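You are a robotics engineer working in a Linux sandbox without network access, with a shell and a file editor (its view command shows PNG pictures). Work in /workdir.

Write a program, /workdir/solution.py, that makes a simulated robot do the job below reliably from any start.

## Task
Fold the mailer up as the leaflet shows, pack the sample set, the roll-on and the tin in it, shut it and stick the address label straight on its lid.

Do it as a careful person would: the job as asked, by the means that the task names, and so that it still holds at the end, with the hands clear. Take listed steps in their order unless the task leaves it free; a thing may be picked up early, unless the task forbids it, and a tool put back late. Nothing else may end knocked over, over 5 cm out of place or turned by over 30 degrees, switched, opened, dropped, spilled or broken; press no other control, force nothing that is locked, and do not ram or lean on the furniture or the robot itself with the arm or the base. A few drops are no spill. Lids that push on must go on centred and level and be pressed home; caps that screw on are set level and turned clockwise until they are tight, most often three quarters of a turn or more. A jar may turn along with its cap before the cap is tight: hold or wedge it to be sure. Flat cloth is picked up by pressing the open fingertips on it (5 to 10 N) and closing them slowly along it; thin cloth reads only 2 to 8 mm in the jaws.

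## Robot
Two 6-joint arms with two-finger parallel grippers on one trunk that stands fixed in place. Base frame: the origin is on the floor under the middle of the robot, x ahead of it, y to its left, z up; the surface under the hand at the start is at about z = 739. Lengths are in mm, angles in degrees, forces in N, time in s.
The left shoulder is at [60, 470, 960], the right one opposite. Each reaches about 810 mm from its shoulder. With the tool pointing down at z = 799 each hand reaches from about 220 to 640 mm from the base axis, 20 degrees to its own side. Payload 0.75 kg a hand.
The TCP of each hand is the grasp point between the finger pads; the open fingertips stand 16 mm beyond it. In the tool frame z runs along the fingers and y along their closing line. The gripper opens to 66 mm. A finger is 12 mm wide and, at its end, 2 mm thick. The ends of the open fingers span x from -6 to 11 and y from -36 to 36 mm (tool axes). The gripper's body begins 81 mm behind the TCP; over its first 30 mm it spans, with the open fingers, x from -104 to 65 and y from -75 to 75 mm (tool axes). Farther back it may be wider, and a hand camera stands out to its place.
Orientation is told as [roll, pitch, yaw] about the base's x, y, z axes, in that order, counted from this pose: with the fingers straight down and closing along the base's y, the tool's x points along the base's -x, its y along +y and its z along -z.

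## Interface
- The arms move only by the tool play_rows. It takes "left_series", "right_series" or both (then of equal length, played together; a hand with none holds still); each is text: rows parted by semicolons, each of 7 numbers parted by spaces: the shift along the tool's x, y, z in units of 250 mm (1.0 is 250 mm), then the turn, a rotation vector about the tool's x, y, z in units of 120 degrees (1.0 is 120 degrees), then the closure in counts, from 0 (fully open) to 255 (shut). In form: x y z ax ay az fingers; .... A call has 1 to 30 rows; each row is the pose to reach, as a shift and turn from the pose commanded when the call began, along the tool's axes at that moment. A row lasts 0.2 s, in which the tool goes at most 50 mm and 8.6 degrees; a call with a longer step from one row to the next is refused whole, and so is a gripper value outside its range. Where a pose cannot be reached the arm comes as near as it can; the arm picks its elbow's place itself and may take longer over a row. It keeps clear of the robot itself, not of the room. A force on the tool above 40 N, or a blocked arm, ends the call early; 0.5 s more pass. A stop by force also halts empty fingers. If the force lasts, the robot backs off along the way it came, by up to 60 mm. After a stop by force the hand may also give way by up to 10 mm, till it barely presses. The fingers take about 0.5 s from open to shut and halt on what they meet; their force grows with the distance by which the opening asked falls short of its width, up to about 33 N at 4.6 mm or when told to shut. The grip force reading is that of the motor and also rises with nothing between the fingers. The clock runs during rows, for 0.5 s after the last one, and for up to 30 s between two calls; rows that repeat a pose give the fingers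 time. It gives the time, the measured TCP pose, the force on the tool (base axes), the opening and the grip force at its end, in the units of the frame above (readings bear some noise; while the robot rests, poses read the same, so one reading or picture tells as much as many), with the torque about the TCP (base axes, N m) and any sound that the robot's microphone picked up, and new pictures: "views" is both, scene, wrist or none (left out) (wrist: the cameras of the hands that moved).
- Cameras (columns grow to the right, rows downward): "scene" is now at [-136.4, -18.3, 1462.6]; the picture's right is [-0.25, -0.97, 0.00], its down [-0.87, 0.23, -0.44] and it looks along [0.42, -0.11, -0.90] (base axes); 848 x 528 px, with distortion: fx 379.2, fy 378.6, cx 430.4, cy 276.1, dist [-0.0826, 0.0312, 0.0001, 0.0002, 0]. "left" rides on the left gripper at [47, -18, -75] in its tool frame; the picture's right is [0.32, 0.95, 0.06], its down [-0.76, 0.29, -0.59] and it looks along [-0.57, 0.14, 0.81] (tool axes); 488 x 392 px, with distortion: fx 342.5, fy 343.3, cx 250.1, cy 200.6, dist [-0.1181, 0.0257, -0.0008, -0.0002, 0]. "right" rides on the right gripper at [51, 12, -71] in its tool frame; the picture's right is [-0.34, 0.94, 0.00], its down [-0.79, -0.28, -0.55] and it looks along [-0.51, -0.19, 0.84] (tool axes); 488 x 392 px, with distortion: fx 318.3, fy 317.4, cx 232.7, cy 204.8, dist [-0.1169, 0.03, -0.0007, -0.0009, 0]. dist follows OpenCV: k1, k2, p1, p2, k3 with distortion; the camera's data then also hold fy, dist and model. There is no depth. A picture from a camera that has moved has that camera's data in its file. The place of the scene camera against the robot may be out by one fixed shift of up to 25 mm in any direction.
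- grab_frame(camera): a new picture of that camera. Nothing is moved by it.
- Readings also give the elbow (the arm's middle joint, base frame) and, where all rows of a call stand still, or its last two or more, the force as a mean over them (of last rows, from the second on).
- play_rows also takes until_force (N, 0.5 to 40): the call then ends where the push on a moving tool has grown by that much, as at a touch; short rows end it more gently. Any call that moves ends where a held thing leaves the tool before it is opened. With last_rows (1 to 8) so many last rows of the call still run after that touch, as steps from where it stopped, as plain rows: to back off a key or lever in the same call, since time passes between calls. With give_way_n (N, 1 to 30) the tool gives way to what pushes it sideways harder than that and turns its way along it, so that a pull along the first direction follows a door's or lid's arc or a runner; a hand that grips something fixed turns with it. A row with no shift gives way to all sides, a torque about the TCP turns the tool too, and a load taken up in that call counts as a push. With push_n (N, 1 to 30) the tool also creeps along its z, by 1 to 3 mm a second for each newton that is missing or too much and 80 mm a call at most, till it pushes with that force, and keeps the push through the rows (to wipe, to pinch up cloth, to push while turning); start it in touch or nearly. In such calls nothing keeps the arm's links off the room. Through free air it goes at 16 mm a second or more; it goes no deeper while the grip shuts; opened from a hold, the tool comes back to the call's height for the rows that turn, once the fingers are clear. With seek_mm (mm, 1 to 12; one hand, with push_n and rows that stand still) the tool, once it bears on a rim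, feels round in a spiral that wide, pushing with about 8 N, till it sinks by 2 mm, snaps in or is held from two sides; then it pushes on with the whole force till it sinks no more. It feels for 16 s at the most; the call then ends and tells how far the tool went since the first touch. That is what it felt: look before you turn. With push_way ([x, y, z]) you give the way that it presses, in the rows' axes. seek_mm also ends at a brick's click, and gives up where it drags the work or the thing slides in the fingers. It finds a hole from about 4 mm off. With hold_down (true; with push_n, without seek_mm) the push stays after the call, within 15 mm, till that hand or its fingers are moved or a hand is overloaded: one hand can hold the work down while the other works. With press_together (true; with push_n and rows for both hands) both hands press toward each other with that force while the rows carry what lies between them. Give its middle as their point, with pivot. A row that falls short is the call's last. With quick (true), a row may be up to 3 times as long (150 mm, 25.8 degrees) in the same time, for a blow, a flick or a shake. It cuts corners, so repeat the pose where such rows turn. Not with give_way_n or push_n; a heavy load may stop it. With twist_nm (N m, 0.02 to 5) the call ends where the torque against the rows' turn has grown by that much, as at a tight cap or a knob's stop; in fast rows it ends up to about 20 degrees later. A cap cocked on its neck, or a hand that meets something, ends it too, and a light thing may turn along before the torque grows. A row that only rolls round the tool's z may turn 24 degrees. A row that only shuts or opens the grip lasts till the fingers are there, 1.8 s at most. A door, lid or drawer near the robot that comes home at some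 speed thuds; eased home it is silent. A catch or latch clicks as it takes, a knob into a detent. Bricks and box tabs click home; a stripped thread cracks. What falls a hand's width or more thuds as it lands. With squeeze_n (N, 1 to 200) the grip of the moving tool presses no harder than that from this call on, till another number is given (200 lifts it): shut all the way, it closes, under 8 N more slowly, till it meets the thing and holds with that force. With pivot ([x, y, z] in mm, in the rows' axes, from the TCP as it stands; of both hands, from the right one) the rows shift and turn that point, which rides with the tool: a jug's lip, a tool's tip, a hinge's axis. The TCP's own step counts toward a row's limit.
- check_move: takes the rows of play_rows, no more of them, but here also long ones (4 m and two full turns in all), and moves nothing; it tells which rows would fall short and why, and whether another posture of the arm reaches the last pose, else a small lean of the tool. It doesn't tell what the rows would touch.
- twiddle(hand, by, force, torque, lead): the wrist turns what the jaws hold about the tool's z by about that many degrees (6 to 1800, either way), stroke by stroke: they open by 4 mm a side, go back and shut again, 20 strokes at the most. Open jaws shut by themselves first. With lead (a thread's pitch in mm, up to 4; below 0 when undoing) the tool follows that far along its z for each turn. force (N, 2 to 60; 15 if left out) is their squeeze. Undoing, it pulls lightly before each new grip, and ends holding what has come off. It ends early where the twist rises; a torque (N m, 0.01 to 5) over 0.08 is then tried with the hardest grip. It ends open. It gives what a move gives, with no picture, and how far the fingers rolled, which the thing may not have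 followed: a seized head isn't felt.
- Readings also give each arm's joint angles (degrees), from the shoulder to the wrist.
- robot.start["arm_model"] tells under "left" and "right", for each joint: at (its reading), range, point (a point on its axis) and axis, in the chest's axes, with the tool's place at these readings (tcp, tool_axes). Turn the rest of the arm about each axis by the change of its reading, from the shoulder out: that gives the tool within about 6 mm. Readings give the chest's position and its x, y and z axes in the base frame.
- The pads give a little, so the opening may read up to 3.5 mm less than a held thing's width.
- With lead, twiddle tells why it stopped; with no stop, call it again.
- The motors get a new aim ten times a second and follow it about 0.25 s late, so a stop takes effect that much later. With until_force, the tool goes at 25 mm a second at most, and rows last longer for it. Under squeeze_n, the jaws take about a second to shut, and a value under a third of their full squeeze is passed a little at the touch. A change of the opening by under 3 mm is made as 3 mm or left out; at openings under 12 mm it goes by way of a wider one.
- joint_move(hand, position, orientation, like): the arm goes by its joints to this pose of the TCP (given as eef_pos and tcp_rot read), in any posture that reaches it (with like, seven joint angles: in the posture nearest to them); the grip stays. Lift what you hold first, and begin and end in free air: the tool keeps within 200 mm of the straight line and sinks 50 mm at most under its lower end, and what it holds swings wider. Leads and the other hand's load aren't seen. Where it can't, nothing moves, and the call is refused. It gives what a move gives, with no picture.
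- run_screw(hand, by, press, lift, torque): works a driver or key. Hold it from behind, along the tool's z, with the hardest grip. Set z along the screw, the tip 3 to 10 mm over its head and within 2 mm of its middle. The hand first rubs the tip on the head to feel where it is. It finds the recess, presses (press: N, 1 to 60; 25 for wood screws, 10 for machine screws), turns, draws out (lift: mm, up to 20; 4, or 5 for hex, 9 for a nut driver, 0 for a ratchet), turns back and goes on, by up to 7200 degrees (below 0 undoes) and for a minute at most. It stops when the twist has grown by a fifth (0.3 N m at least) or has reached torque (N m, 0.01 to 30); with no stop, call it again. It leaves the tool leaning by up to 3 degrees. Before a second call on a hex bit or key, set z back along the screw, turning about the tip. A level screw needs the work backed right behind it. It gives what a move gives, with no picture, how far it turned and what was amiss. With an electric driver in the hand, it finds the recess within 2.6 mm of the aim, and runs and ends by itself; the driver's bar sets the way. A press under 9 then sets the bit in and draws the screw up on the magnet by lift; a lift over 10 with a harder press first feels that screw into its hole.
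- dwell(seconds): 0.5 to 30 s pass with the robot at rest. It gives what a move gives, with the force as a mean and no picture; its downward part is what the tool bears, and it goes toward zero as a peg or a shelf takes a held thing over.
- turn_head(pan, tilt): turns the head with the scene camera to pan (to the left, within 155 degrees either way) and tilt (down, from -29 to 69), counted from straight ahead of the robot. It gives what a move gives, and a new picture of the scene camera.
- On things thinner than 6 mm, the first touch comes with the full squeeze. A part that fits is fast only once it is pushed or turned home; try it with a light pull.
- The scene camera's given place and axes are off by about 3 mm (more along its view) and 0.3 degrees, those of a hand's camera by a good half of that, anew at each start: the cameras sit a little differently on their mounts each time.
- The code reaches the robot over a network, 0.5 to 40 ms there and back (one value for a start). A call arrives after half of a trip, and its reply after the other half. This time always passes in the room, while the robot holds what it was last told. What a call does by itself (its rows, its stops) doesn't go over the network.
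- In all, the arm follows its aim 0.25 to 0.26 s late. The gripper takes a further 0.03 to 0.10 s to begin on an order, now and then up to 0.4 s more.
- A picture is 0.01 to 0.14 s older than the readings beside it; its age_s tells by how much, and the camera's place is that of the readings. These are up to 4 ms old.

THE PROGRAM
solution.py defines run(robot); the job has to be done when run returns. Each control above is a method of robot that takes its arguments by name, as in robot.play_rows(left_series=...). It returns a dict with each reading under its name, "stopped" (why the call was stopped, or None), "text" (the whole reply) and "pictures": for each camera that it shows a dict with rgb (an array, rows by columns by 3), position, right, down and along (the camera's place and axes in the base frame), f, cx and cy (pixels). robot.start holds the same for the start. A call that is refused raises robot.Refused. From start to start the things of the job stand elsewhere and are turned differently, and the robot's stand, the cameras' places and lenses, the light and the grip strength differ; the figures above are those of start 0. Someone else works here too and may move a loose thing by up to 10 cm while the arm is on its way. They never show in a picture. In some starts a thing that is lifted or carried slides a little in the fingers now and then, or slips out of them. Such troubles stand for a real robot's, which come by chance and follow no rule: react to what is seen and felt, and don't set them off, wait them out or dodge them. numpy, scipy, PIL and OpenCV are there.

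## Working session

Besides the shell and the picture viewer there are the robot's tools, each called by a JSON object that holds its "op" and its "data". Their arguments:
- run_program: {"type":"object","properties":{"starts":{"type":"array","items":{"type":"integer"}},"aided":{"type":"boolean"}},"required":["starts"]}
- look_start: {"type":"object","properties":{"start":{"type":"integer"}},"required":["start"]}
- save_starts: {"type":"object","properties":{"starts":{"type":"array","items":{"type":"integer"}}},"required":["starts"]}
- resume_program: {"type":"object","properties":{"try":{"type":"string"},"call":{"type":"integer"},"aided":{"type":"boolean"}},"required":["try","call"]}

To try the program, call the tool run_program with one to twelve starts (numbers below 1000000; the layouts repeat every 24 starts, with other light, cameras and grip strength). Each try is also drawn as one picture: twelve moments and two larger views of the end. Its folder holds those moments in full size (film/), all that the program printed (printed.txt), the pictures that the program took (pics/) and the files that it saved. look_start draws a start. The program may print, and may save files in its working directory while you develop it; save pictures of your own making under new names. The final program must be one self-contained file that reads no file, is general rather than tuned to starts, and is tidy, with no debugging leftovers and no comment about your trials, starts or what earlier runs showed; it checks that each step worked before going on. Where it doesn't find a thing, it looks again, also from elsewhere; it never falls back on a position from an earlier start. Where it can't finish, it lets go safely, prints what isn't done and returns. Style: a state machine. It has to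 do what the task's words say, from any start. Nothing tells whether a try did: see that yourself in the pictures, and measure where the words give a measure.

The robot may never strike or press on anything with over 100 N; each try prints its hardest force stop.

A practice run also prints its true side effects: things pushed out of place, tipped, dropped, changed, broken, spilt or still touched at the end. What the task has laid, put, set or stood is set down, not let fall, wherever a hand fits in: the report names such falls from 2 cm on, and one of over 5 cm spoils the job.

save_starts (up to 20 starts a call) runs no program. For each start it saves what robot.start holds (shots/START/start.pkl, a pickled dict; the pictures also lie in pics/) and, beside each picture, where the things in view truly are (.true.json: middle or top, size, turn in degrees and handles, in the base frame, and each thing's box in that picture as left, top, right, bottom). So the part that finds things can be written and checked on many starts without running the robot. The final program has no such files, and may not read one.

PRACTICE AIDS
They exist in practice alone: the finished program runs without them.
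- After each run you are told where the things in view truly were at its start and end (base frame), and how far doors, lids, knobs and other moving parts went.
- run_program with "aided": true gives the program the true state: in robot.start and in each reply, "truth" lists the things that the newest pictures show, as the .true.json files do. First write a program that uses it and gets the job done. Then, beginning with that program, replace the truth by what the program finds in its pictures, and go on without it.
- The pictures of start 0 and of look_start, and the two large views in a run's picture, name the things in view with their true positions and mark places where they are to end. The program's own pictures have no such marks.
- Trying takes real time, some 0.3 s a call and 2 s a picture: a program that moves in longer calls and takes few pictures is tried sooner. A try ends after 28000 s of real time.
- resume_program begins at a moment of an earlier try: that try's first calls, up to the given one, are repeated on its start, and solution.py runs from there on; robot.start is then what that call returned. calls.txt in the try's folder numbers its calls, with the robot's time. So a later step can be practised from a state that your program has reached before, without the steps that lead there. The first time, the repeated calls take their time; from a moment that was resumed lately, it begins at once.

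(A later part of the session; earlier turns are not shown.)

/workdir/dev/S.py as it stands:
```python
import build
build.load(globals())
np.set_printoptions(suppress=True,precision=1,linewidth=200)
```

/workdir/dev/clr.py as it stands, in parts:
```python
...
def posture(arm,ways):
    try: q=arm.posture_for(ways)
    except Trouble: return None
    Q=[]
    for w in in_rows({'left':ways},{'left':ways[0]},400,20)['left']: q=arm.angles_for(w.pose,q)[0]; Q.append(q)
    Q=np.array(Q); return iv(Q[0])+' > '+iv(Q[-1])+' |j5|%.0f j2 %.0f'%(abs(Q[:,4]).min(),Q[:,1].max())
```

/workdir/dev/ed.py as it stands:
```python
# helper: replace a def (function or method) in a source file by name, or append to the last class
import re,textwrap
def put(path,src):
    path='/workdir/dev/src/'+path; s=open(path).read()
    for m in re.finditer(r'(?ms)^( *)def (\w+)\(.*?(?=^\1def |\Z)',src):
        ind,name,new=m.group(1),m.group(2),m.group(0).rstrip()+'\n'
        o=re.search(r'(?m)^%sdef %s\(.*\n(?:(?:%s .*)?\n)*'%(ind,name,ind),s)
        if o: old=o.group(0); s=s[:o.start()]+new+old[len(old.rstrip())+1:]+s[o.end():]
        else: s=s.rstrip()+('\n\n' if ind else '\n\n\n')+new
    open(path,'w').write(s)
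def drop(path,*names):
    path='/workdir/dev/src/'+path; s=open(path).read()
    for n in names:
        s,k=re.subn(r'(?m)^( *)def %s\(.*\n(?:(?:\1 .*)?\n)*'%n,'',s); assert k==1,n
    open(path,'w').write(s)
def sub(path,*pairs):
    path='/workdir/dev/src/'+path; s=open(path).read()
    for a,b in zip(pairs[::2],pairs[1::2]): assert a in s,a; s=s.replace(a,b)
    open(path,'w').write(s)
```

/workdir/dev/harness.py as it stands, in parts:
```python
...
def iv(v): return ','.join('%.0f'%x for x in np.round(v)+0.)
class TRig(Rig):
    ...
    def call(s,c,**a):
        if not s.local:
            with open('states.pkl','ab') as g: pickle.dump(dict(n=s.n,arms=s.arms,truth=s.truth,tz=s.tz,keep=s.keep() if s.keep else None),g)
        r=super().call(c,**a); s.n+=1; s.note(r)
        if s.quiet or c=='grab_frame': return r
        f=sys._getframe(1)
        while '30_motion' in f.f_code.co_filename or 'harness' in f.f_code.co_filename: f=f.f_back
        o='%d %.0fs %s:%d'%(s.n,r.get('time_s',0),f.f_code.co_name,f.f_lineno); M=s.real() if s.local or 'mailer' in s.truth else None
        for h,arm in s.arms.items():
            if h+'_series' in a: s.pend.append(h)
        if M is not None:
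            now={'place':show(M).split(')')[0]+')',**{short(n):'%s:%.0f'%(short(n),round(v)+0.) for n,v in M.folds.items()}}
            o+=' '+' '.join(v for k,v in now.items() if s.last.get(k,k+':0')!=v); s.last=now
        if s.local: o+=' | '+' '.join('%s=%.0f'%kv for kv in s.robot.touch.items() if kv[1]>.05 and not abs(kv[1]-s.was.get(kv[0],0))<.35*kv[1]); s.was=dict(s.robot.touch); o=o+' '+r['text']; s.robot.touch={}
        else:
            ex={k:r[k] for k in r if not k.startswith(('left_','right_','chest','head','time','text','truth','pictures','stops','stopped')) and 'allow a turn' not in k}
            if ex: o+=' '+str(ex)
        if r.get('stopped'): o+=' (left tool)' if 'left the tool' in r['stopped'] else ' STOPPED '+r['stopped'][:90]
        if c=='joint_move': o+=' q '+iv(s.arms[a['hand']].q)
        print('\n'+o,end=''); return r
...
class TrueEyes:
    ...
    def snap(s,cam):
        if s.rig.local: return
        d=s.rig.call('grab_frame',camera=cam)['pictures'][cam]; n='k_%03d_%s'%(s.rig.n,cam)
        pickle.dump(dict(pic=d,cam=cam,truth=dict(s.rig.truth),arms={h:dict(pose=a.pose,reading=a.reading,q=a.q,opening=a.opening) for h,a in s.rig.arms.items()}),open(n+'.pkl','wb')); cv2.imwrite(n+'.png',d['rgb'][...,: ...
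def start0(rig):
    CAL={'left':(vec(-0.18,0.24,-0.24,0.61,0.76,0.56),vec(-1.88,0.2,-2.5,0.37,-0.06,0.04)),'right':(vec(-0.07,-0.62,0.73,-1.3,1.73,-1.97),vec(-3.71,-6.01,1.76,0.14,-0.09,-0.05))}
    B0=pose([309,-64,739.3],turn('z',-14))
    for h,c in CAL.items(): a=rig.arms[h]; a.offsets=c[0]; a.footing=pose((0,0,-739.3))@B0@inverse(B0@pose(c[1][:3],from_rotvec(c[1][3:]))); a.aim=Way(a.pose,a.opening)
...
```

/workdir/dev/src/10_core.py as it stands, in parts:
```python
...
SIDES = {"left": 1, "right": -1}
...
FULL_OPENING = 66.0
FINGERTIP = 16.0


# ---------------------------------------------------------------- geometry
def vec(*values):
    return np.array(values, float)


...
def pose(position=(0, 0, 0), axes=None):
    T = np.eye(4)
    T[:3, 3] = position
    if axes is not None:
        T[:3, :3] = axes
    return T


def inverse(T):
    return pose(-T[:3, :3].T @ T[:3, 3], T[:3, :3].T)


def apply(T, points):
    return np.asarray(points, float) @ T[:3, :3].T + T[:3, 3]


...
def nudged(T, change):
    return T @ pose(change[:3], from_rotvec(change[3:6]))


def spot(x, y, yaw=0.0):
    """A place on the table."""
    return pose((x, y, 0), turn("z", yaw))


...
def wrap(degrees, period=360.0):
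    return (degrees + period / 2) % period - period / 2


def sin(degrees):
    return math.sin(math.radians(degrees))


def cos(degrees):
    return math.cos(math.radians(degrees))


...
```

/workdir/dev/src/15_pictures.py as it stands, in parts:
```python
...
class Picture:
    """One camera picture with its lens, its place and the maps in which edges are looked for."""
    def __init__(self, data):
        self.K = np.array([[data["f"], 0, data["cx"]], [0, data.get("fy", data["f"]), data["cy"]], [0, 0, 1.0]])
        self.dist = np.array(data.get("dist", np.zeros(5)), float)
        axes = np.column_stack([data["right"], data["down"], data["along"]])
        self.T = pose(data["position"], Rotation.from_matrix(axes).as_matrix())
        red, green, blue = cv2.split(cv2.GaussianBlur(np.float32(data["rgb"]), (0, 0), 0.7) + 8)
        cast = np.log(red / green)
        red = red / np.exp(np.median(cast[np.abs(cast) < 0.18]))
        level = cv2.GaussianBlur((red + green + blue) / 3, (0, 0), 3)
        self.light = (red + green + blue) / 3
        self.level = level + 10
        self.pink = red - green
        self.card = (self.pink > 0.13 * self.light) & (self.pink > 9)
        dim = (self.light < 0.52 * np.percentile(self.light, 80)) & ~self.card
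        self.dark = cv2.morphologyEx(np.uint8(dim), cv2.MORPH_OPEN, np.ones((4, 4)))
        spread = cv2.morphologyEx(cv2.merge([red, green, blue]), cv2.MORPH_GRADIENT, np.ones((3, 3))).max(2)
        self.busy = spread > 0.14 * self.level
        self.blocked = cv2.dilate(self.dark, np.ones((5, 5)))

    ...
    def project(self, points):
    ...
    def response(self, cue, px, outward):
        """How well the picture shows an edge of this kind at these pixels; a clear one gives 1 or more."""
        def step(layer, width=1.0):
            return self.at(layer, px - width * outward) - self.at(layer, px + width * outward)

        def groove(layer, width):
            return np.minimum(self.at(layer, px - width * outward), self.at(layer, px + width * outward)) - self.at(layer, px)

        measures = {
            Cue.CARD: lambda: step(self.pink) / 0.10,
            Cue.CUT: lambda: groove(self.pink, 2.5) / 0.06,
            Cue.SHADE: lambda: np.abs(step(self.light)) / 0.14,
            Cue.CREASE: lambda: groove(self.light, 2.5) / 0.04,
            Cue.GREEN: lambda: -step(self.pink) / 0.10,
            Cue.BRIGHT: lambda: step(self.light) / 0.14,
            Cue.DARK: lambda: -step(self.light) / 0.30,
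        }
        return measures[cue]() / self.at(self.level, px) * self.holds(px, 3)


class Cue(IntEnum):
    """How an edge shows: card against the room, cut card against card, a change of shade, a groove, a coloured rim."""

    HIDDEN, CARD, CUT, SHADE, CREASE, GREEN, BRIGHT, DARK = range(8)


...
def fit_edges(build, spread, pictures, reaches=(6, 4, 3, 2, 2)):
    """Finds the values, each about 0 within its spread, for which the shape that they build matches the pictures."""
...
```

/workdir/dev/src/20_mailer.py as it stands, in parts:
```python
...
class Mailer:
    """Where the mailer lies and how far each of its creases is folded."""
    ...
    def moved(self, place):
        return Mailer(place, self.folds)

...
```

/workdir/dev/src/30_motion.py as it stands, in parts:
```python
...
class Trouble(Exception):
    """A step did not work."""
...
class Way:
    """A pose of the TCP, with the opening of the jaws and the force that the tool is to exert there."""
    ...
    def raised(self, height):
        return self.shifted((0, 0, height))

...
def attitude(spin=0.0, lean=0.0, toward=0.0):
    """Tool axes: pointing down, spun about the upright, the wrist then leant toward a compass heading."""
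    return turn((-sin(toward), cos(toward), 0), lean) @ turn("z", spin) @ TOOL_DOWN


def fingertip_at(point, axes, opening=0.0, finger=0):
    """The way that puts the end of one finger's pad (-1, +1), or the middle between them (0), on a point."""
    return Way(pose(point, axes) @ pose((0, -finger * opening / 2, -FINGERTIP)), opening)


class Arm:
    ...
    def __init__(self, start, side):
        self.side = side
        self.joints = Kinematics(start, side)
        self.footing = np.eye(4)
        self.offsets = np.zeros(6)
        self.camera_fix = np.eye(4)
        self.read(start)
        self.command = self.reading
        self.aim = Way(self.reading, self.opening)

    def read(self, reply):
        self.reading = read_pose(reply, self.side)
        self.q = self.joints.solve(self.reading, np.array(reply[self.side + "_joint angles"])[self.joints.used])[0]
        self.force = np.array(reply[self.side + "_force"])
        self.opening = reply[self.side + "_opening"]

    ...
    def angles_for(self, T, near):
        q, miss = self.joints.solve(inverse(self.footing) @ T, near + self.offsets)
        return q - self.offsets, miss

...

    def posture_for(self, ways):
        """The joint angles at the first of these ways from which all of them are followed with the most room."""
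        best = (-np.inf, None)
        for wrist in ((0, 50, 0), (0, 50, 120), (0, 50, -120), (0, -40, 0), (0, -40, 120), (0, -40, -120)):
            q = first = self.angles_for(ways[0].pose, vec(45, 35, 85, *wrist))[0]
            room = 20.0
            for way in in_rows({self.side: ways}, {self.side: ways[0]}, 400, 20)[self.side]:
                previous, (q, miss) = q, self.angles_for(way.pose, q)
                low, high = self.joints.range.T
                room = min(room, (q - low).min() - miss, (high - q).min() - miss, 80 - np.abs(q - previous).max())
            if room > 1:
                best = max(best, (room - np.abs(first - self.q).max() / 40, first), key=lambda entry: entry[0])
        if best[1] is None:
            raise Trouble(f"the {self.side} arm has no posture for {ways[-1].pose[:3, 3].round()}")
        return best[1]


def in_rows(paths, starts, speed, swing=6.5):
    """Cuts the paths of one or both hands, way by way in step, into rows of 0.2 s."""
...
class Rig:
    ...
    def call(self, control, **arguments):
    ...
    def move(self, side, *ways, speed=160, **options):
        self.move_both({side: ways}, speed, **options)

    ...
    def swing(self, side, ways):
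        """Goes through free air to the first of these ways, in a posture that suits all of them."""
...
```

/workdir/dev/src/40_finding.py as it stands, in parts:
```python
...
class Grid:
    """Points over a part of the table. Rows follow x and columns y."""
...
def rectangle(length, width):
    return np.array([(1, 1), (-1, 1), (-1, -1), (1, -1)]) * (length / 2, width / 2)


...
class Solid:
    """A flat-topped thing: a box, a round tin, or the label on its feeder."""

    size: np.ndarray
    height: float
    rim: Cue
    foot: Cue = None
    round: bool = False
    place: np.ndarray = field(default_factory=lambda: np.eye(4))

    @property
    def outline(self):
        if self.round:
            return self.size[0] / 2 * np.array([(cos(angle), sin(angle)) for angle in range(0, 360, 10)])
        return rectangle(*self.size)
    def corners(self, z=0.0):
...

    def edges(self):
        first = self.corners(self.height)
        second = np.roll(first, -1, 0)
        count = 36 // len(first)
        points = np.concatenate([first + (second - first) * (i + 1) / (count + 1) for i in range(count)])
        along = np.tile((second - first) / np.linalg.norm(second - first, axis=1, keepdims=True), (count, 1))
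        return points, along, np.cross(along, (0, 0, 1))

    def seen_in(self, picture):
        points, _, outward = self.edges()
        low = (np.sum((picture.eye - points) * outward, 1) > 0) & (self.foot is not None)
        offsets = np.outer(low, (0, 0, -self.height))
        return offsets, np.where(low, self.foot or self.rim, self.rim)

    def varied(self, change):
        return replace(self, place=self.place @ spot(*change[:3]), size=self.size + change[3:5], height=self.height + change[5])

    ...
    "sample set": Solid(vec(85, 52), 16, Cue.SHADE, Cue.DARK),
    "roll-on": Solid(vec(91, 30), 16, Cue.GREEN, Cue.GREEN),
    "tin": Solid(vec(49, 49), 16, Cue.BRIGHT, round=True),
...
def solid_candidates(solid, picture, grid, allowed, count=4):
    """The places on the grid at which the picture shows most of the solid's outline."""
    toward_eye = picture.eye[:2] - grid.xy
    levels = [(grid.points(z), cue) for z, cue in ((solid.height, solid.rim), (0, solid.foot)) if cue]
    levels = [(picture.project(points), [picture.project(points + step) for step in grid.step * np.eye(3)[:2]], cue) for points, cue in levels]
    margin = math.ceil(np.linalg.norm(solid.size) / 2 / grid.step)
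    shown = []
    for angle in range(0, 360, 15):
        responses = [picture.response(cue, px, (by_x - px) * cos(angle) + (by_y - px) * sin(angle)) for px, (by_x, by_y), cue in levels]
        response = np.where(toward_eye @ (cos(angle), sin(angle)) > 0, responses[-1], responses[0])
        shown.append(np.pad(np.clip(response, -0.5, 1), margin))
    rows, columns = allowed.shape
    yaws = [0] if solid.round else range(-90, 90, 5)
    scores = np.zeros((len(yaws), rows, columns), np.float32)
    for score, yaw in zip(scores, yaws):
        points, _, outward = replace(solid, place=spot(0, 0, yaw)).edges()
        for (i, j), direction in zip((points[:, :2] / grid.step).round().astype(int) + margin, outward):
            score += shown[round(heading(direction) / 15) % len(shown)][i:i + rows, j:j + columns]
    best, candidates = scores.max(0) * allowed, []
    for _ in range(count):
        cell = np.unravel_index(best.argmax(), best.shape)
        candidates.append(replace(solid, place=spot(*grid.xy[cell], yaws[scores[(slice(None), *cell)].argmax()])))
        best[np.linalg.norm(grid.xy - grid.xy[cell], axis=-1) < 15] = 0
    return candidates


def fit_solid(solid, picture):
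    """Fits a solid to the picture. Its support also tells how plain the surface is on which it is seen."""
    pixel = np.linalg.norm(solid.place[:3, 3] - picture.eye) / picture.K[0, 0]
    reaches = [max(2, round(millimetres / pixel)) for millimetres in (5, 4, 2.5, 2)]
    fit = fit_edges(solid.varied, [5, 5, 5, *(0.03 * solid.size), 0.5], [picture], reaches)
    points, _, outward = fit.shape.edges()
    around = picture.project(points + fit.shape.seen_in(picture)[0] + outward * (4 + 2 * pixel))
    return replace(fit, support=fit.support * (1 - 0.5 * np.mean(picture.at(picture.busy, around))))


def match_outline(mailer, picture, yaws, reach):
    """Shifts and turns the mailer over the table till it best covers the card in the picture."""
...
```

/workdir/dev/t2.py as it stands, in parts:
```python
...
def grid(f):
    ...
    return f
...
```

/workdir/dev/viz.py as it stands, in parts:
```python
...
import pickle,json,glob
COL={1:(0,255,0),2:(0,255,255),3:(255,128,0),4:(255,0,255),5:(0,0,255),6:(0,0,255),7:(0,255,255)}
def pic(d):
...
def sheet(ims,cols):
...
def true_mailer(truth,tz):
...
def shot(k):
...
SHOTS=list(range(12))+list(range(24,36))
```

```bash
cd /workdir/dev; python3 - <<'E'
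from ed import *
sub('15_pictures.py','''        cast = np.log(red / green)
        red = red / np.exp(np.median(cast[np.abs(cast) < 0.18]))
''','''        red, blue = (layer / np.median((layer / green)[np.abs(np.log(red / green)) < 0.18]) for layer in (red, blue))
''','''        self.pink = red - green
''','''        self.pink = red - green
        self.green = np.maximum(green - (red + blue) / 2, 0)
        self.pale = self.green + self.light / 2
''','''            Cue.GREEN: lambda: -step(self.pink) / 0.10,
''','''            Cue.GREEN: lambda: step(self.green) / 0.10,
            Cue.PALE: lambda: step(self.pale) / 0.10,
''','GREEN, BRIGHT, DARK = range(8)','GREEN, PALE, BRIGHT, DARK = range(9)')
put('40_finding.py','''
    def edges(self):
        """Marks along the top's outline, then along the foot's."""
        first = self.corners()
        second = np.roll(first, -1, 0)
        count = 36 // len(first)
        foot = np.concatenate([first + (second - first) * (i + 1) / (count + 1) for i in range(count)])
        along = np.tile((second - first) / np.linalg.norm(second - first, axis=1, keepdims=True), (2 * count, 1))
        return np.concatenate([foot + (0, 0, self.height), foot]), along, np.cross(along, (0, 0, 1))

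    def seen_in(self, picture):
        points, _, outward = self.edges()
        near = np.sum((picture.eye - points) * outward, 1) > 0.1 * np.linalg.norm(picture.eye - points, axis=1)
        top = np.arange(len(points)) < len(points) / 2
        return np.zeros_like(points), np.where(top, np.where(near, Cue.BRIGHT, self.rim), np.where(near, self.foot, Cue.HIDDEN))
''')
sub('40_finding.py','foot: Cue = None','foot: Cue = Cue.HIDDEN','16, Cue.GREEN, Cue.GREEN','16, Cue.PALE, Cue.GREEN',
'''(points[:, :2] / grid.step)''','''(points[points[:, 2] == 0, :2] / grid.step)''',
'''    points, _, outward = fit.shape.edges()
    around = picture.project(points + fit.shape.seen_in(picture)[0] + outward * (4 + 2 * pixel))
''','''    points, _, outward = fit.shape.edges()
    outermost = (np.sum((picture.eye - points) * outward, 1) > 0) == (np.arange(len(points)) >= len(points) / 2)
    around = picture.project(points + outward * (4 + 2 * pixel))[outermost]
''')
E
sed -i 's/7:(0,255,255)}/7:(0,255,255),8:(0,255,0)}/' viz.py; python3 t11.py | cut -c1-3,33-
```

```text
 0  | 0.88/0.54   1  -1  1 -0 | 0.80/0.35   3  -0 -1  1 | 0.97/0.36   0  -2  0  0 | 0.90/0.61  -2   0 -1  2 1s
 1  | 0.83/0.41   3  -1  0 -1 | 0.73/0.39   4   3 -1  5 | 0.65/0.30   3   1  0 -2 | 0.88/0.58  -2  -1 -1  1 1s
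 2 | 0.86/0.54  -2   1  0 -1 | 0.66/0.29  -0   2 -0 -0 | 0.92/0.40  -2  -1  0 -1 | 0.89/0.57   1   1  1  1 2s
 3 | 0.72/0.47   0   0  1 -1 | 0.83/0.35   1   1 -0 -1 | 0.88/0.31   0  -0  0  0 | 0.90/0.53  -1   1 -1  2 1s
 4 0.67/0.50   0  -7 -2 -0 | 0.83/0.30  -1  -0  1 -0 | 0.89/0.34  -1  -1  0  1 | 0.93/0.55   1  -1 -0  1 2s
 5  | 0.87/0.33  -0  -0 -1 -1 | 0.83/0.38  -1   0  0 -4 | 0.93/0.38   0   1  0  0 | 0.93/0.55  -1   0 -0  1 1s
 6  | 0.88/0.48   1  -2 -0 -1 | 0.82/0.32   1  -1  1 -1 | 0.94/0.34   1  -1  0 -0 | 0.89/0.58  -2   0 -0  1 1s
 7  | 0.81/0.62   0   1  1 -0 | 0.84/0.36   0  -1  0  1 | 0.91/0.29  -0  -1  0  1 | 0.91/0.57  -0  -1 -1  1 2s
 8 0.80/0.59  -1  -0  1 -1 | 0.84/0.37   1   1  0  1 | 0.92/0.36  -1  -0  0  0 | 0.90/0.57   1   0 -0  1 1s
 9  | 0.81/0.32   2  -2 -0 -1 | 0.81/0.35   2  -1 -0 -3 | 0.87/0.40   1  -0  0  1 | 0.89/0.56  -3  -1 -0  2 1s
10 .82/0.58  -1  -2  1 -1 | 0.89/0.38  -1  -1 -1 -3 | 0.92/0.40  -2  -1  0 -2 | 0.91/0.62  -2  -0 -1  2 2s
11 0.92/0.63   1  -1  1 -0 | 0.90/0.37   3  -0 -0 -1 | 0.84/0.42   2  -1  0 -0 | 0.78/0.52  -2  -2 -1  1 1s
24 .80/0.41   1  -1  1 -1 | 0.51/0.34   4  -1 -2  4 | 0.90/0.38   0  -1  0  0 | 0.92/0.58  -1  -0  0  2 2s
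25 0.78/0.32   1  -0  0 -0 | 0.90/0.39   2   1 -1  1 | 0.65/0.37   2  -0  0 -2 | 0.93/0.56  -1  -0 -1  1 2s
26 0.87/0.21   0  -1  1 -1 | 0.78/0.37   2  -1 -0 -0 | 0.92/0.37   0  -1  0 -0 | 0.87/0.60  -2  -1  0  2 1s
27 | 0.76/0.44  -2   0  1 -1 | 0.84/0.25  -1   2  0 -1 | 0.88/0.43  -1   0  0  0 | 0.87/0.59   1   1 -1  2 1s
28  | 0.94/0.60  -0  -2 -1 -0 | 0.94/0.47  -1  -1 -1 -1 | 0.89/0.41  -0  -2  0  1 | 0.93/0.61  -1  -1 -1  1 1s
29 0.86/0.33  -1  -0 -0 -0 | 0.83/0.36  -1   1  0 -3 | 0.83/0.30  -0   1  0  1 | 0.92/0.59  -1   0 -1  2 1s
30 | 0.70/0.38  -2   1 -0 -0 | 0.81/0.33  -2   1  1 -1 | 0.89/0.32  -3  -1  0 -0 | 0.86/0.57   0   1  0  1 1s
31 0.58/0.58   0  -4 -1  0 | 0.69/0.44   0  -0  1  1 | 0.90/0.37  -1  -0  0  1 | 0.93/0.53  -0  -1 -1  1 2s
32 0.92/0.59   1  -1  1  0 | 0.87/0.38   2   0 -0  1 | 0.94/0.33   0  -0  0  1 | 0.88/0.65  -0  -0 -0  1 2s
33  | 0.84/0.50  -0   1  1 -0 | 0.84/0.37  -0   0 -1 -3 | 0.85/0.49  -0   0  0  1 | 0.82/0.52   1   1 -1  1 1s
34 .79/0.60   1  -1 -1 -0 | 0.90/0.38  -0   1 -1 -3 | 0.94/0.39  -2  -0  0 -2 | 0.82/0.56  -0   1  0  1 1s
35 .86/0.45  -1   1  1 -0 | 0.79/0.31  -1   1  1 -1 | 0.80/0.37  -2   2  0 -0 | 0.64/0.44   1   0 -3  1 1s
```

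```bash
cd /workdir/dev; cat > t12.py <<'E'
from viz import *
ims=[]
for k in SHOTS:
    st,tr,tz=shot(k); P=pic(st['pictures']['scene']); G=P.T.copy(); P.T=pose((0,0,-739))@G
    M=match_outline(Mailer(spot(320,0)),P,range(-60,61,4),320); C=P.T.copy()
    f=fit_edges(lambda x:M.moved(C@inverse(nudged(C,x))@M.place@spot(0,0,x[6])),[20,20,20,.25,.25,.25,4],[P],(8,6,4,3,2,2))
    B=M.place@spot(0,0,f.values[6]); TM=true_mailer(tr,tz); P.T=pose(TM.place[:3,3]-B[:3,3])@nudged(C,f.values)
    g=Grid((240,100),(680,520),2); best=[]
    for yaw in np.arange(-8,8.1,.25):
        pts=g.points(); pts[...,1]+=(pts[...,0]-450)*np.tan(np.radians(yaw)); px=P.project(pts)
        r=P.response(Cue.BRIGHT,px,P.project(pts+(0,3,0))-px)*(P.at(P.blocked,px)==0)
        best.append(np.abs(np.clip(r,-.3,.3).reshape(10,22,-1).mean(1)).mean(0))
    best=np.array(best); i,j=np.unravel_index(best.argmax(),best.shape); b=best.max(0); b2=b.copy(); b2[max(0,j-12):j+12]=0
    L=tr['address label']; F=apply(spot(*L['centre'][:2],L['yaw']+90),np.insert(rectangle(118,120)+(43,0),2,0,1))
    print(k,g.xy[0,j,1],-8+i/4,'%.2f %.2f@%.0f'%(b.max(),b2.max(),g.xy[0,b2.argmax(),1]),'feeder',F[np.argsort(-F[:,1])[:2],:2].round().ravel(),F[F[:,0].argmin(),:2].round(),tr.get('mailer leaflet',{}).get('centre'),tr.get('mailer leaflet',{}).get('size'))
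    if k<12:
        g=Grid((150,-600),(760,480),2.5); px=P.project(g.points()); im=np.dstack([P.at(P.light,px)]*3); im[P.at(P.busy,px)>.5]=(0,0,255); ims.append(np.clip(im,0,255).astype(np.uint8)[::-1,::-1])
sheet(ims,4)
E
python3 t12.py
```

```text
0 364 -0.5 0.29 0.17@206 feeder [ 399. -283.  511. -321.] [ 360. -397.] None None
1 362 -0.5 0.27 0.14@120 feeder [ 494. -254.  388. -306.] [ 388. -306.] None None
2 248 -6.25 0.20 0.13@136 feeder [ 510. -385.  605. -456.] [ 438. -481.] None None
3 238 -0.75 0.28 0.14@138 feeder [ 403. -360.  511. -406.] [ 356. -470.] None None
4 316 -3.25 0.22 0.15@258 feeder [ 531. -290.  426. -344.] [ 426. -344.] None None
5 350 2.75 0.29 0.15@278 feeder [ 403. -286.  521. -296.] [ 393. -405.] None None
6 324 -5.0 0.26 0.19@122 feeder [ 494. -301.  587. -374.] [ 420. -395.] None None
7 216 -5.0 0.24 0.12@100 feeder [ 537. -399.  430. -448.] [ 430. -448.] None None
8 344 -7.5 0.22 0.15@242 feeder [ 507. -314.  391. -332.] [ 391. -332.] None None
9 300 -3.25 0.30 0.16@140 feeder [ 631. -300.  515. -322.] [ 515. -322.] None None
10 328 0.75 0.22 0.16@110 feeder [ 561. -262.  679. -268.] [ 555. -382.] None None
11 212 -4.0 0.23 0.11@142 feeder [ 558. -365.  676. -373.] [ 550. -485.] None None
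24 366 0.0 0.30 0.14@222 feeder [ 399. -283.  511. -321.] [ 360. -397.] None None
25 362 -0.25 0.23 0.14@158 feeder [ 494. -254.  388. -306.] [ 388. -306.] None None
26 246 -5.75 0.23 0.13@136 feeder [ 510. -385.  605. -456.] [ 438. -481.] None None
27 240 0.25 0.22 0.13@138 feeder [ 403. -360.  511. -406.] [ 356. -470.] None None
28 314 -3.75 0.29 0.15@258 feeder [ 531. -290.  426. -344.] [ 426. -344.] None None
29 350 2.25 0.30 0.19@268 feeder [ 403. -286.  521. -296.] [ 393. -405.] None None
30 122 -2.75 0.20 0.15@320 feeder [ 494. -301.  587. -374.] [ 420. -395.] None None
31 218 -5.0 0.23 0.11@182 feeder [ 537. -399.  430. -448.] [ 430. -448.] None None
32 346 -6.0 0.29 0.15@224 feeder [ 507. -314.  391. -332.] [ 391. -332.] None None
33 302 -3.5 0.29 0.16@164 feeder [ 631. -300.  515. -322.] [ 515. -322.] None None
34 328 1.75 0.30 0.14@222 feeder [ 560. -262.  678. -267.] [ 556. -382.] None None
35 218 -1.75 0.26 0.12@132 feeder [ 558. -365.  676. -373.] [ 550. -485.] None None
```

View /workdir/pics/m.png

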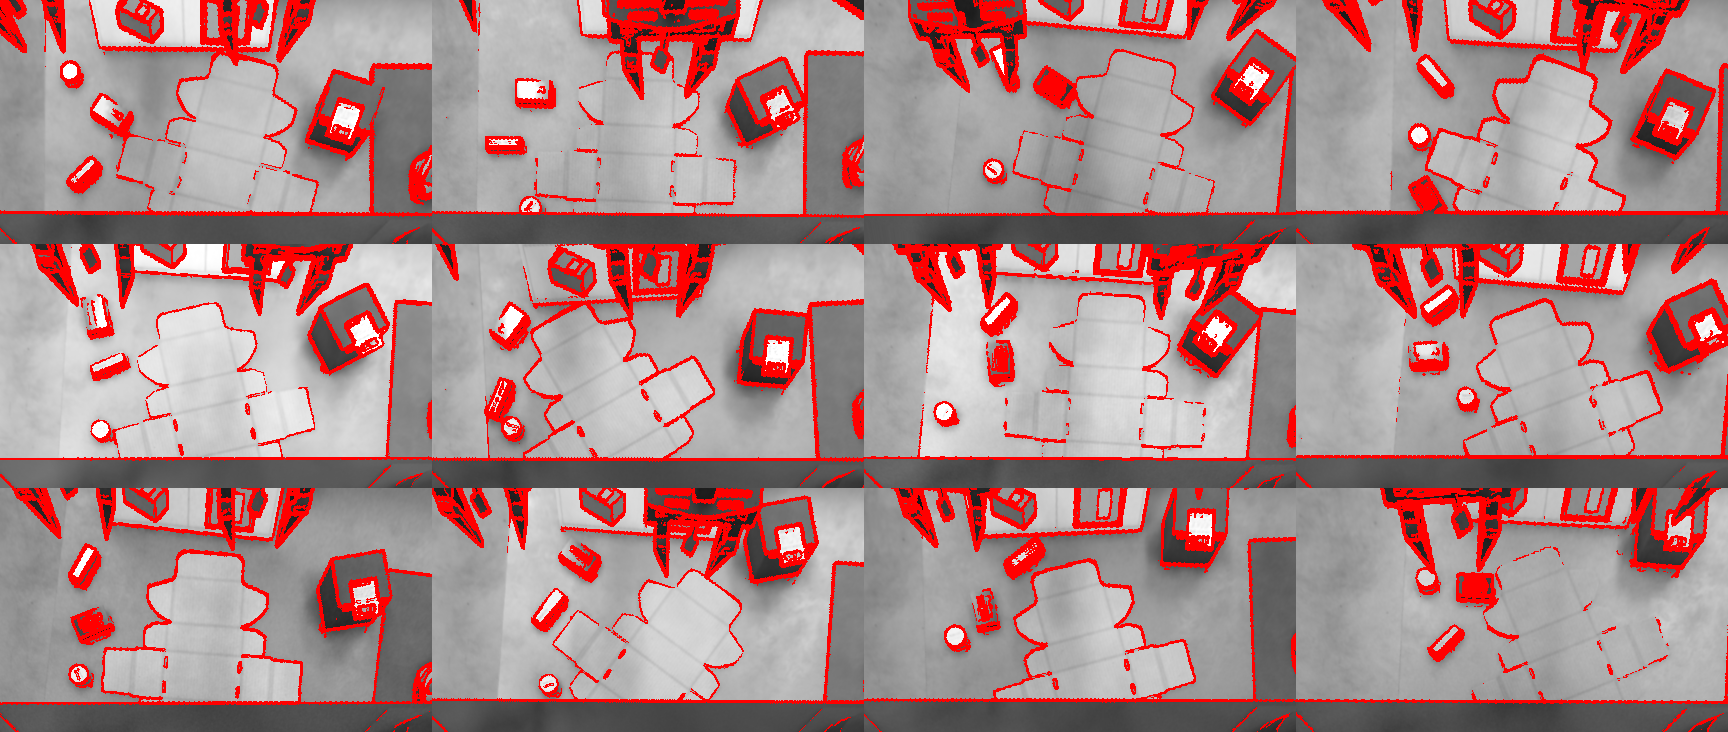

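```bash
cd /workdir/dev; cat clr.py | head -40; grep -n "geom" sim.py | cut -c1-260; cat l1.py; grep -n "def \|^class" sim.py
```

```text
from harness import *
import sim, itertools
from scipy.spatial import ConvexHull
def eq(v): return np.unique(ConvexHull(np.array(v,float)).equations.round(4),axis=0)
PARTS={h:{n:(np.array(v,float),eq(v)) for n,v in sim.hand(s).items()} for h,s in SIDES.items()}
FI={f:(np.array(sim.FING,float)*(1,f,1),eq(np.array(sim.FING)*(1,f,1))) for f in (1,-1)}
def psamp(o,st=6):
    g=np.mgrid[o[:,0].min():o[:,0].max():st*2,o[:,1].min():o[:,1].max():st*2].reshape(2,-1).T
    p=[q for q in g if cv2.pointPolygonTest(o.astype(np.float32),tuple(q),False)>0]
    for a,b in zip(o,np.roll(o,-1,0)): p+=list(np.linspace(a,b,int(np.linalg.norm(b-a)/st)+2))
    return np.column_stack([p,np.full(len(p),1.5)])
PS={n:psamp(p.outline) for n,p in PANELS.items()}
DECK=np.array([(x,y,z) for x,z in ((183,20),(183,45),(183,70),(183,94),(160,94),(130,94),(100,94)) for y in range(-400,400,8)],float)
def cloud(M,names=None,skip=()): return np.vstack([apply(M.frame(n),PS[n]) for n in (names or PANELS) if n not in skip])
def hcloud(h,w):
    P=[]
    for v,_ in list(PARTS[h].values())+[(FI[f][0]+(0,f*w.opening/2,0),0) for f in (1,-1)]:
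        for a,b in itertools.combinations(v,2): P+=list(np.linspace(a,b,5))
    return apply(w.pose,np.unique(np.round(P),axis=0))
def dist(h,w,P,fingers=True,tipfree=0):
    p=apply(inverse(w.pose),P); o={}
    for n,(v,e) in PARTS[h].items(): o[n]=min((p@e[:,:3].T+e[:,3]).max(1).min(),apply(w.pose,v)[:,2].min())
    if fingers:
        for f in (1,-1):
            e=FI[f][1]; q=p[p[:,2]<16-tipfree] if tipfree else p
            if len(q): o['f%d'%f]=((q-(0,f*w.opening/2,0))@e[:,:3].T+e[:,3]).max(1).min()
    n=min(o,key=o.get); return round(o[n]),n
def posture(arm,ways):
    try: q=arm.posture_for(ways)
    except Trouble: return None
    Q=[]
    for w in in_rows({'left':ways},{'left':ways[0]},400,20)['left']: q=arm.angles_for(w.pose,q)[0]; Q.append(q)
    Q=np.array(Q); return iv(Q[0])+' > '+iv(Q[-1])+' |j5|%.0f j2 %.0f'%(abs(Q[:,4]).min(),Q[:,1].max())
17:        def geom(name,v,col,extra=''):
19:            return f'<geom name="{name}" type="mesh" mesh="{name}" {extra}/>'
20:        w=f'<geom name="table" type="plane" size="2 2 .1" friction="{mut}" contype="1" conaffinity="0"/>'
21:        w+=geom('deck',boxv(-100,183,-400,400,20,94),(70,70,70),'contype="1" conaffinity="0"')+geom('leaflet',[(645+z*.4+d,y,z) for z in (0,250) for y in (-300,150) for d in (0,5)],(200,220,230),'contype="1" conaffinity="0"')
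22:        w+=geom('feeder',apply(pose((*feeder[:2],0),turn('z',feeder[2])),boxv(-58,58,-55,55,0,73)),(50,50,50),'contype="1" conaffinity="0"')
31:                    d=unit(k.points[4]-k.points[2]); n=np.cross(d,k.axes[2]); b+=geom(h[0].upper()+'.fore',[p+a*22*k.axes[2]+c*22*n for p in (k.points[2],k.points[4]) for a in (1,-1) for c in (1,-1)],(90,90,90),ct)
33:            for n,v in hand(SIDES[h]).items(): b+=geom(h[0].upper()+'.'+n,v,(130,100,80) if h=='left' else (80,120,90),ct)
35:                b+=f'<body gravcomp="1"><joint name="{h}f{f}" type="slide" axis="0 {f} 0" damping="300" armature="1" range="0 .033" solreflimit=".003 1"/>'+geom(h[0].upper()+'.f'+'+-'[f<0],np.array(FING)*(1,f,1),(170,130,100) if h=='left' else (100,160,110)
47:            return f'<body name="{n}">'+j+geom(short(n),[(x,y,z) for x,y in o for z in (0,3)],(170,150,240),f'contype="8" conaffinity="15" mass="{a*4.5e-7}" friction="{mu}"')+''.join(body(c) for c,pc in PANELS.items() if pc.parent==n)+'</body>'
51:            w+=f'<body name="{n}" pos="{x/1000} {y/1000} .0031" euler="0 0 {a}"><freejoint/>'+geom(n,v,(90,200,200),'contype="8" conaffinity="15" mass=".04" friction=".5"')+'</body>'
53:        s.m=m=mujoco.MjModel.from_xml_string(f'<mujoco><option timestep=".001" integrator="implicitfast" cone="elliptic" impratio="10" noslip_iterations="2"/><default><geom solref=".003 1" solimp=".98 .995 .001"/></default><asset>{"".join(meshes)}</asset><w
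79:                c=d.contact[ci]; a,b=sorted((m.geom(c.geom1).name,m.geom(c.geom2).name))
87:            for g,sg in ((c.geom1,-1),(c.geom2,1)):
88:                if s.m.geom(g).name.startswith(h[0].upper()+'.'): mujoco.mj_contactForce(s.m,s.d,ci,f); F+=sg*f[:3]@c.frame.reshape(3,3)
123:            b=d.body(s.m.geom(n).bodyid[0]); p=((v@b.xmat.reshape(3,3).T+b.xpos*1000)-c)@V.T*scale+(W/2,H/2,0); hull=ConvexHull(p)
# usage: l1.py "kwargs" "code" [sheet args]
from harness import *
def F(**k):
    return {n:k[short(n)] for n in PANELS if short(n) in k}
W=dict(fw=95,bw=95); E=dict(W,fw=90.5,bw=90.5,lfe=82,lbe=82,rfe=82,rbe=82)
L=dict(E,lfe=90,lbe=90,low=90,lwt=90,liw=90); B=dict(L,rfe=90,rbe=90,row=90,rwt=90,riw=90)
kw=dict(place=(400,20,0)); kw.update(eval('dict(%s)'%sys.argv[1])); split=kw.pop('split',0); quiet=kw.pop('quiet',0)
f,rig,H=local(**kw); rig.split=split; rig.quiet=quiet; O=H.eyes.observe
def setf(**k):
    for n,a in F(**k).items(): i=f.N.index(n); f.rest[i]=a; f.d.qpos[f.ja[i]]=np.radians(a)
    O()
try: exec(sys.argv[2])
except Trouble as e: print('\nTROUBLE',e)
print('\nEND %.0fs'%f.d.time,show(f.mailer()),end=''); qrange(f); print()
if quiet: print(' '.join('%s=%.0f'%kv for kv in f.touch.items()))
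if len(sys.argv)>3: T=lambda a,b,n=8:np.linspace(a,b,n); eval('f.sheet(%s)'%sys.argv[3])
6:def boxv(x0,x1,y0,y1,z0,z1): return [(x,y,z) for x in (x0,x1) for y in (y0,y1) for z in (z0,z1)]
8:def hand(s): return {'rail':boxv(-22,17,-75,75,-97,-73),'rail2':boxv(-36,0,-50,50,-97,-85),'motor':boxv(-40,10,-22,22,-135,-97),'d405':boxv(-117,-40,-23,23,-135,-95),'cam':boxv(38,68,-s*13-15,-s*13+15,-95,-70),'wrist':boxv(-30,30,-30,30,-220,-135)}
9:def S_(v): return ' '.join('%.6f'%x for x in np.ravel(v))
10:def quat(R): return S_(Rotation.from_matrix(R).as_quat()[[3,0,1,2]])
11:def short(n): return ''.join(w[0] for w in n.split()) if ' ' in n else n
12:class Fake:
14:    def __init__(s,place=(315,-80,0),folds={},spring=1.0,kc=2.4e-5,mu=.5,mut=.5,muf=0.8,items=(),feeder=(440,-350,0),neg=-1,err=0,seed=0,hard=.1,top=1.3):
17:        def geom(name,v,col,extra=''):
38:        def body(n):
60:    def run(s,goal,T):
83:    def force(s,h):
90:    def mailer(s):
92:    def reply(s,stopped=None):
98:    def play_rows(s,squeeze_n=None,**kw):
112:    def joint_move(s,hand,position,orientation,like):
115:    def dwell(s,seconds): s.run({},seconds); return s.reply()
116:    def turn_head(s,**k): return s.reply()
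117:    def draw(s,qpos,az=180,el=35,size=(400,300),scale=.7,centre=None):
132:    def sheet(s,times,views=((180,35),),cols=4,**kw):
139:def show(M):
```

```bash
cd /workdir/dev; python3 - <<'E'
from ed import *
put('30_motion.py','''
    def posture_for(self, ways):
        """The joint angles at the first of these ways from which all of them are followed with the most room."""
        postures = []
        for wrist in ((0, 50, 0), (0, 50, 120), (0, 50, -120), (0, -40, 0), (0, -40, 120), (0, -40, -120)):
            q = self.angles_for(ways[0].pose, vec(45, 35, 85, *wrist))[0]
            room = self.room(q, ways)
            if room > 1:
                postures.append((room - np.abs(q - self.q).max() / 40, q))
        if not postures:
            raise Trouble(f"the {self.side} arm has no posture for {ways[-1].pose[:3, 3].round()}")
        return max(postures, key=lambda posture: posture[0])[1]
''')
sub('30_motion.py','''    def posture_for(self''','''    def room(self, q, ways):
        """How far (degrees, up to 20) the joints stay from their limits when they follow these ways from q."""
        room, (low, high) = 20.0, self.joints.range.T
        for way in in_rows({self.side: ways}, {self.side: ways[0]}, 400, 20)[self.side]:
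            previous, (q, miss) = q, self.angles_for(way.pose, q)
            room = min(room, (q - low).min() - miss, (high - q).min() - miss, 80 - np.abs(q - previous).max(), 20 - 20 * miss)
            if room < 0:
                break
        return room

    def posture_for(self''','''        self.footing = np.eye(4)
''','''        self.footing = pose((0, 0, -ROUGH_TABLE_HEIGHT))
''','''        self.aim = Way(self.reading, self.opening)
''','''        self.aim = Way(self.pose, self.opening)
''')
sub('10_core.py','FINGERTIP = 16.0\n','FINGERTIP = 16.0\nROUGH_TABLE_HEIGHT = 739.0\n')
s=open('harness.py').read()
s=s.replace("        if s.quiet or c=='grab_frame': return r\n","""        if c=='grab_frame':
            cam=a['camera']; d=r['pictures'][cam]; n='k_%03d_%s'%(s.n,cam)
            pickle.dump(dict(pic=d,cam=cam,truth=dict(s.truth),seen=[t['name'] for t in r.get('truth',[])],tz=s.tz,arms={h:dict(pose=a.pose,reading=a.reading,q=a.q,opening=a.opening,command=a.command) for h,a in s.arms.items()}),open(n+'.pkl','wb')); cv2.imwrite(n+'.png',d['rgb'][...,::-1])
        if s.quiet or c=='grab_frame': return r
""")
i=s.index("        d=s.rig.call('grab_frame'"); j=s.index('def start0')
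s=s[:i]+"        s.rig.call('grab_frame',camera=cam)\n"+s[j:]
open('harness.py','w').write(s)
E
cat > exp.py <<'E'
import time; T0=time.time()
rig=TRig(robot); rig.quiet=True
for h,s in SIDES.items(): rig.swing(h,[Way(pose((340,s*330,240),attitude()),66)])
rig.call('turn_head',pan=0,tilt=55)
P=Picture(rig.call('grab_frame',camera='scene')['pictures']['scene']); P.T=pose((0,0,-739))@P.T
M=match_outline(Mailer(spot(320,0)),P,range(-60,61,4),320)
VIEWS=[(0,20,0,90,70,330),(0,0,0,120,110,230),(0,28,90,40,160,230),(0,52,90,90,90,270),(-45,45,70,150,100,240),(-90,50,90,60,110,240),(-90,20,60,120,110,200),(-90,0,0,20,150,200),(-45,15,180,200,100,220),
 (45,15,0,20,140,190),(90,0,0,100,120,200),(90,25,90,60,60,260),(135,10,0,30,130,200),(180,0,0,20,120,200),(180,25,90,20,160,220),(180,50,90,40,100,260),(180,25,180,120,110,240)]
for h,s in SIDES.items():
    arm=rig.arms[h]
    for spin,lean,toward,u,v,dist in VIEWS:
        R=attitude(s*spin,lean,s*toward); d=R@vec(-sin(21),0,cos(21)); tcp=apply(M.place,(u,s*v,0))-dist*d-R@vec(49,0,-73); tcp[2]=max(tcp[2],116)
        w=Way(pose(tcp,R),66)
        try:
            if arm.room(arm.q,[arm.aim,w])<5:
                st=Way(pose((340,s*280,240),R),66); arm.posture_for([st,w]); rig.move(h,arm.aim.raised(60)); rig.swing(h,[st,w]); print('swing',end=' ')
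            rig.move(h,w); rig.call('grab_frame',camera=h); print(h,rig.n,spin,lean,tcp,iv(arm.q))
        except Trouble as e: print(h,spin,lean,e)
    rig.move(h,Way(pose((340,s*330,240),arm.aim.pose[:3,:3]),66))
rig.call('grab_frame',camera='scene')
for n in GOODS:
    t=rig.truth[n]
    for lean,z in ((0,70),):
        R=attitude(wrap(t['yaw'],180) if n!='tin' else 0,lean,0); w=fingertip_at(vec(*t['centre'][:2],z),R,66)
        try: rig.swing('left',[w.raised(100),w]); rig.move('left',w); rig.call('grab_frame',camera='left'); print(n,rig.n); rig.move('left',w.raised(100))
        except Trouble as e: print(n,e)
print('real',time.time()-T0,time.ctime(T0))
E
```

```text
(no output)
```

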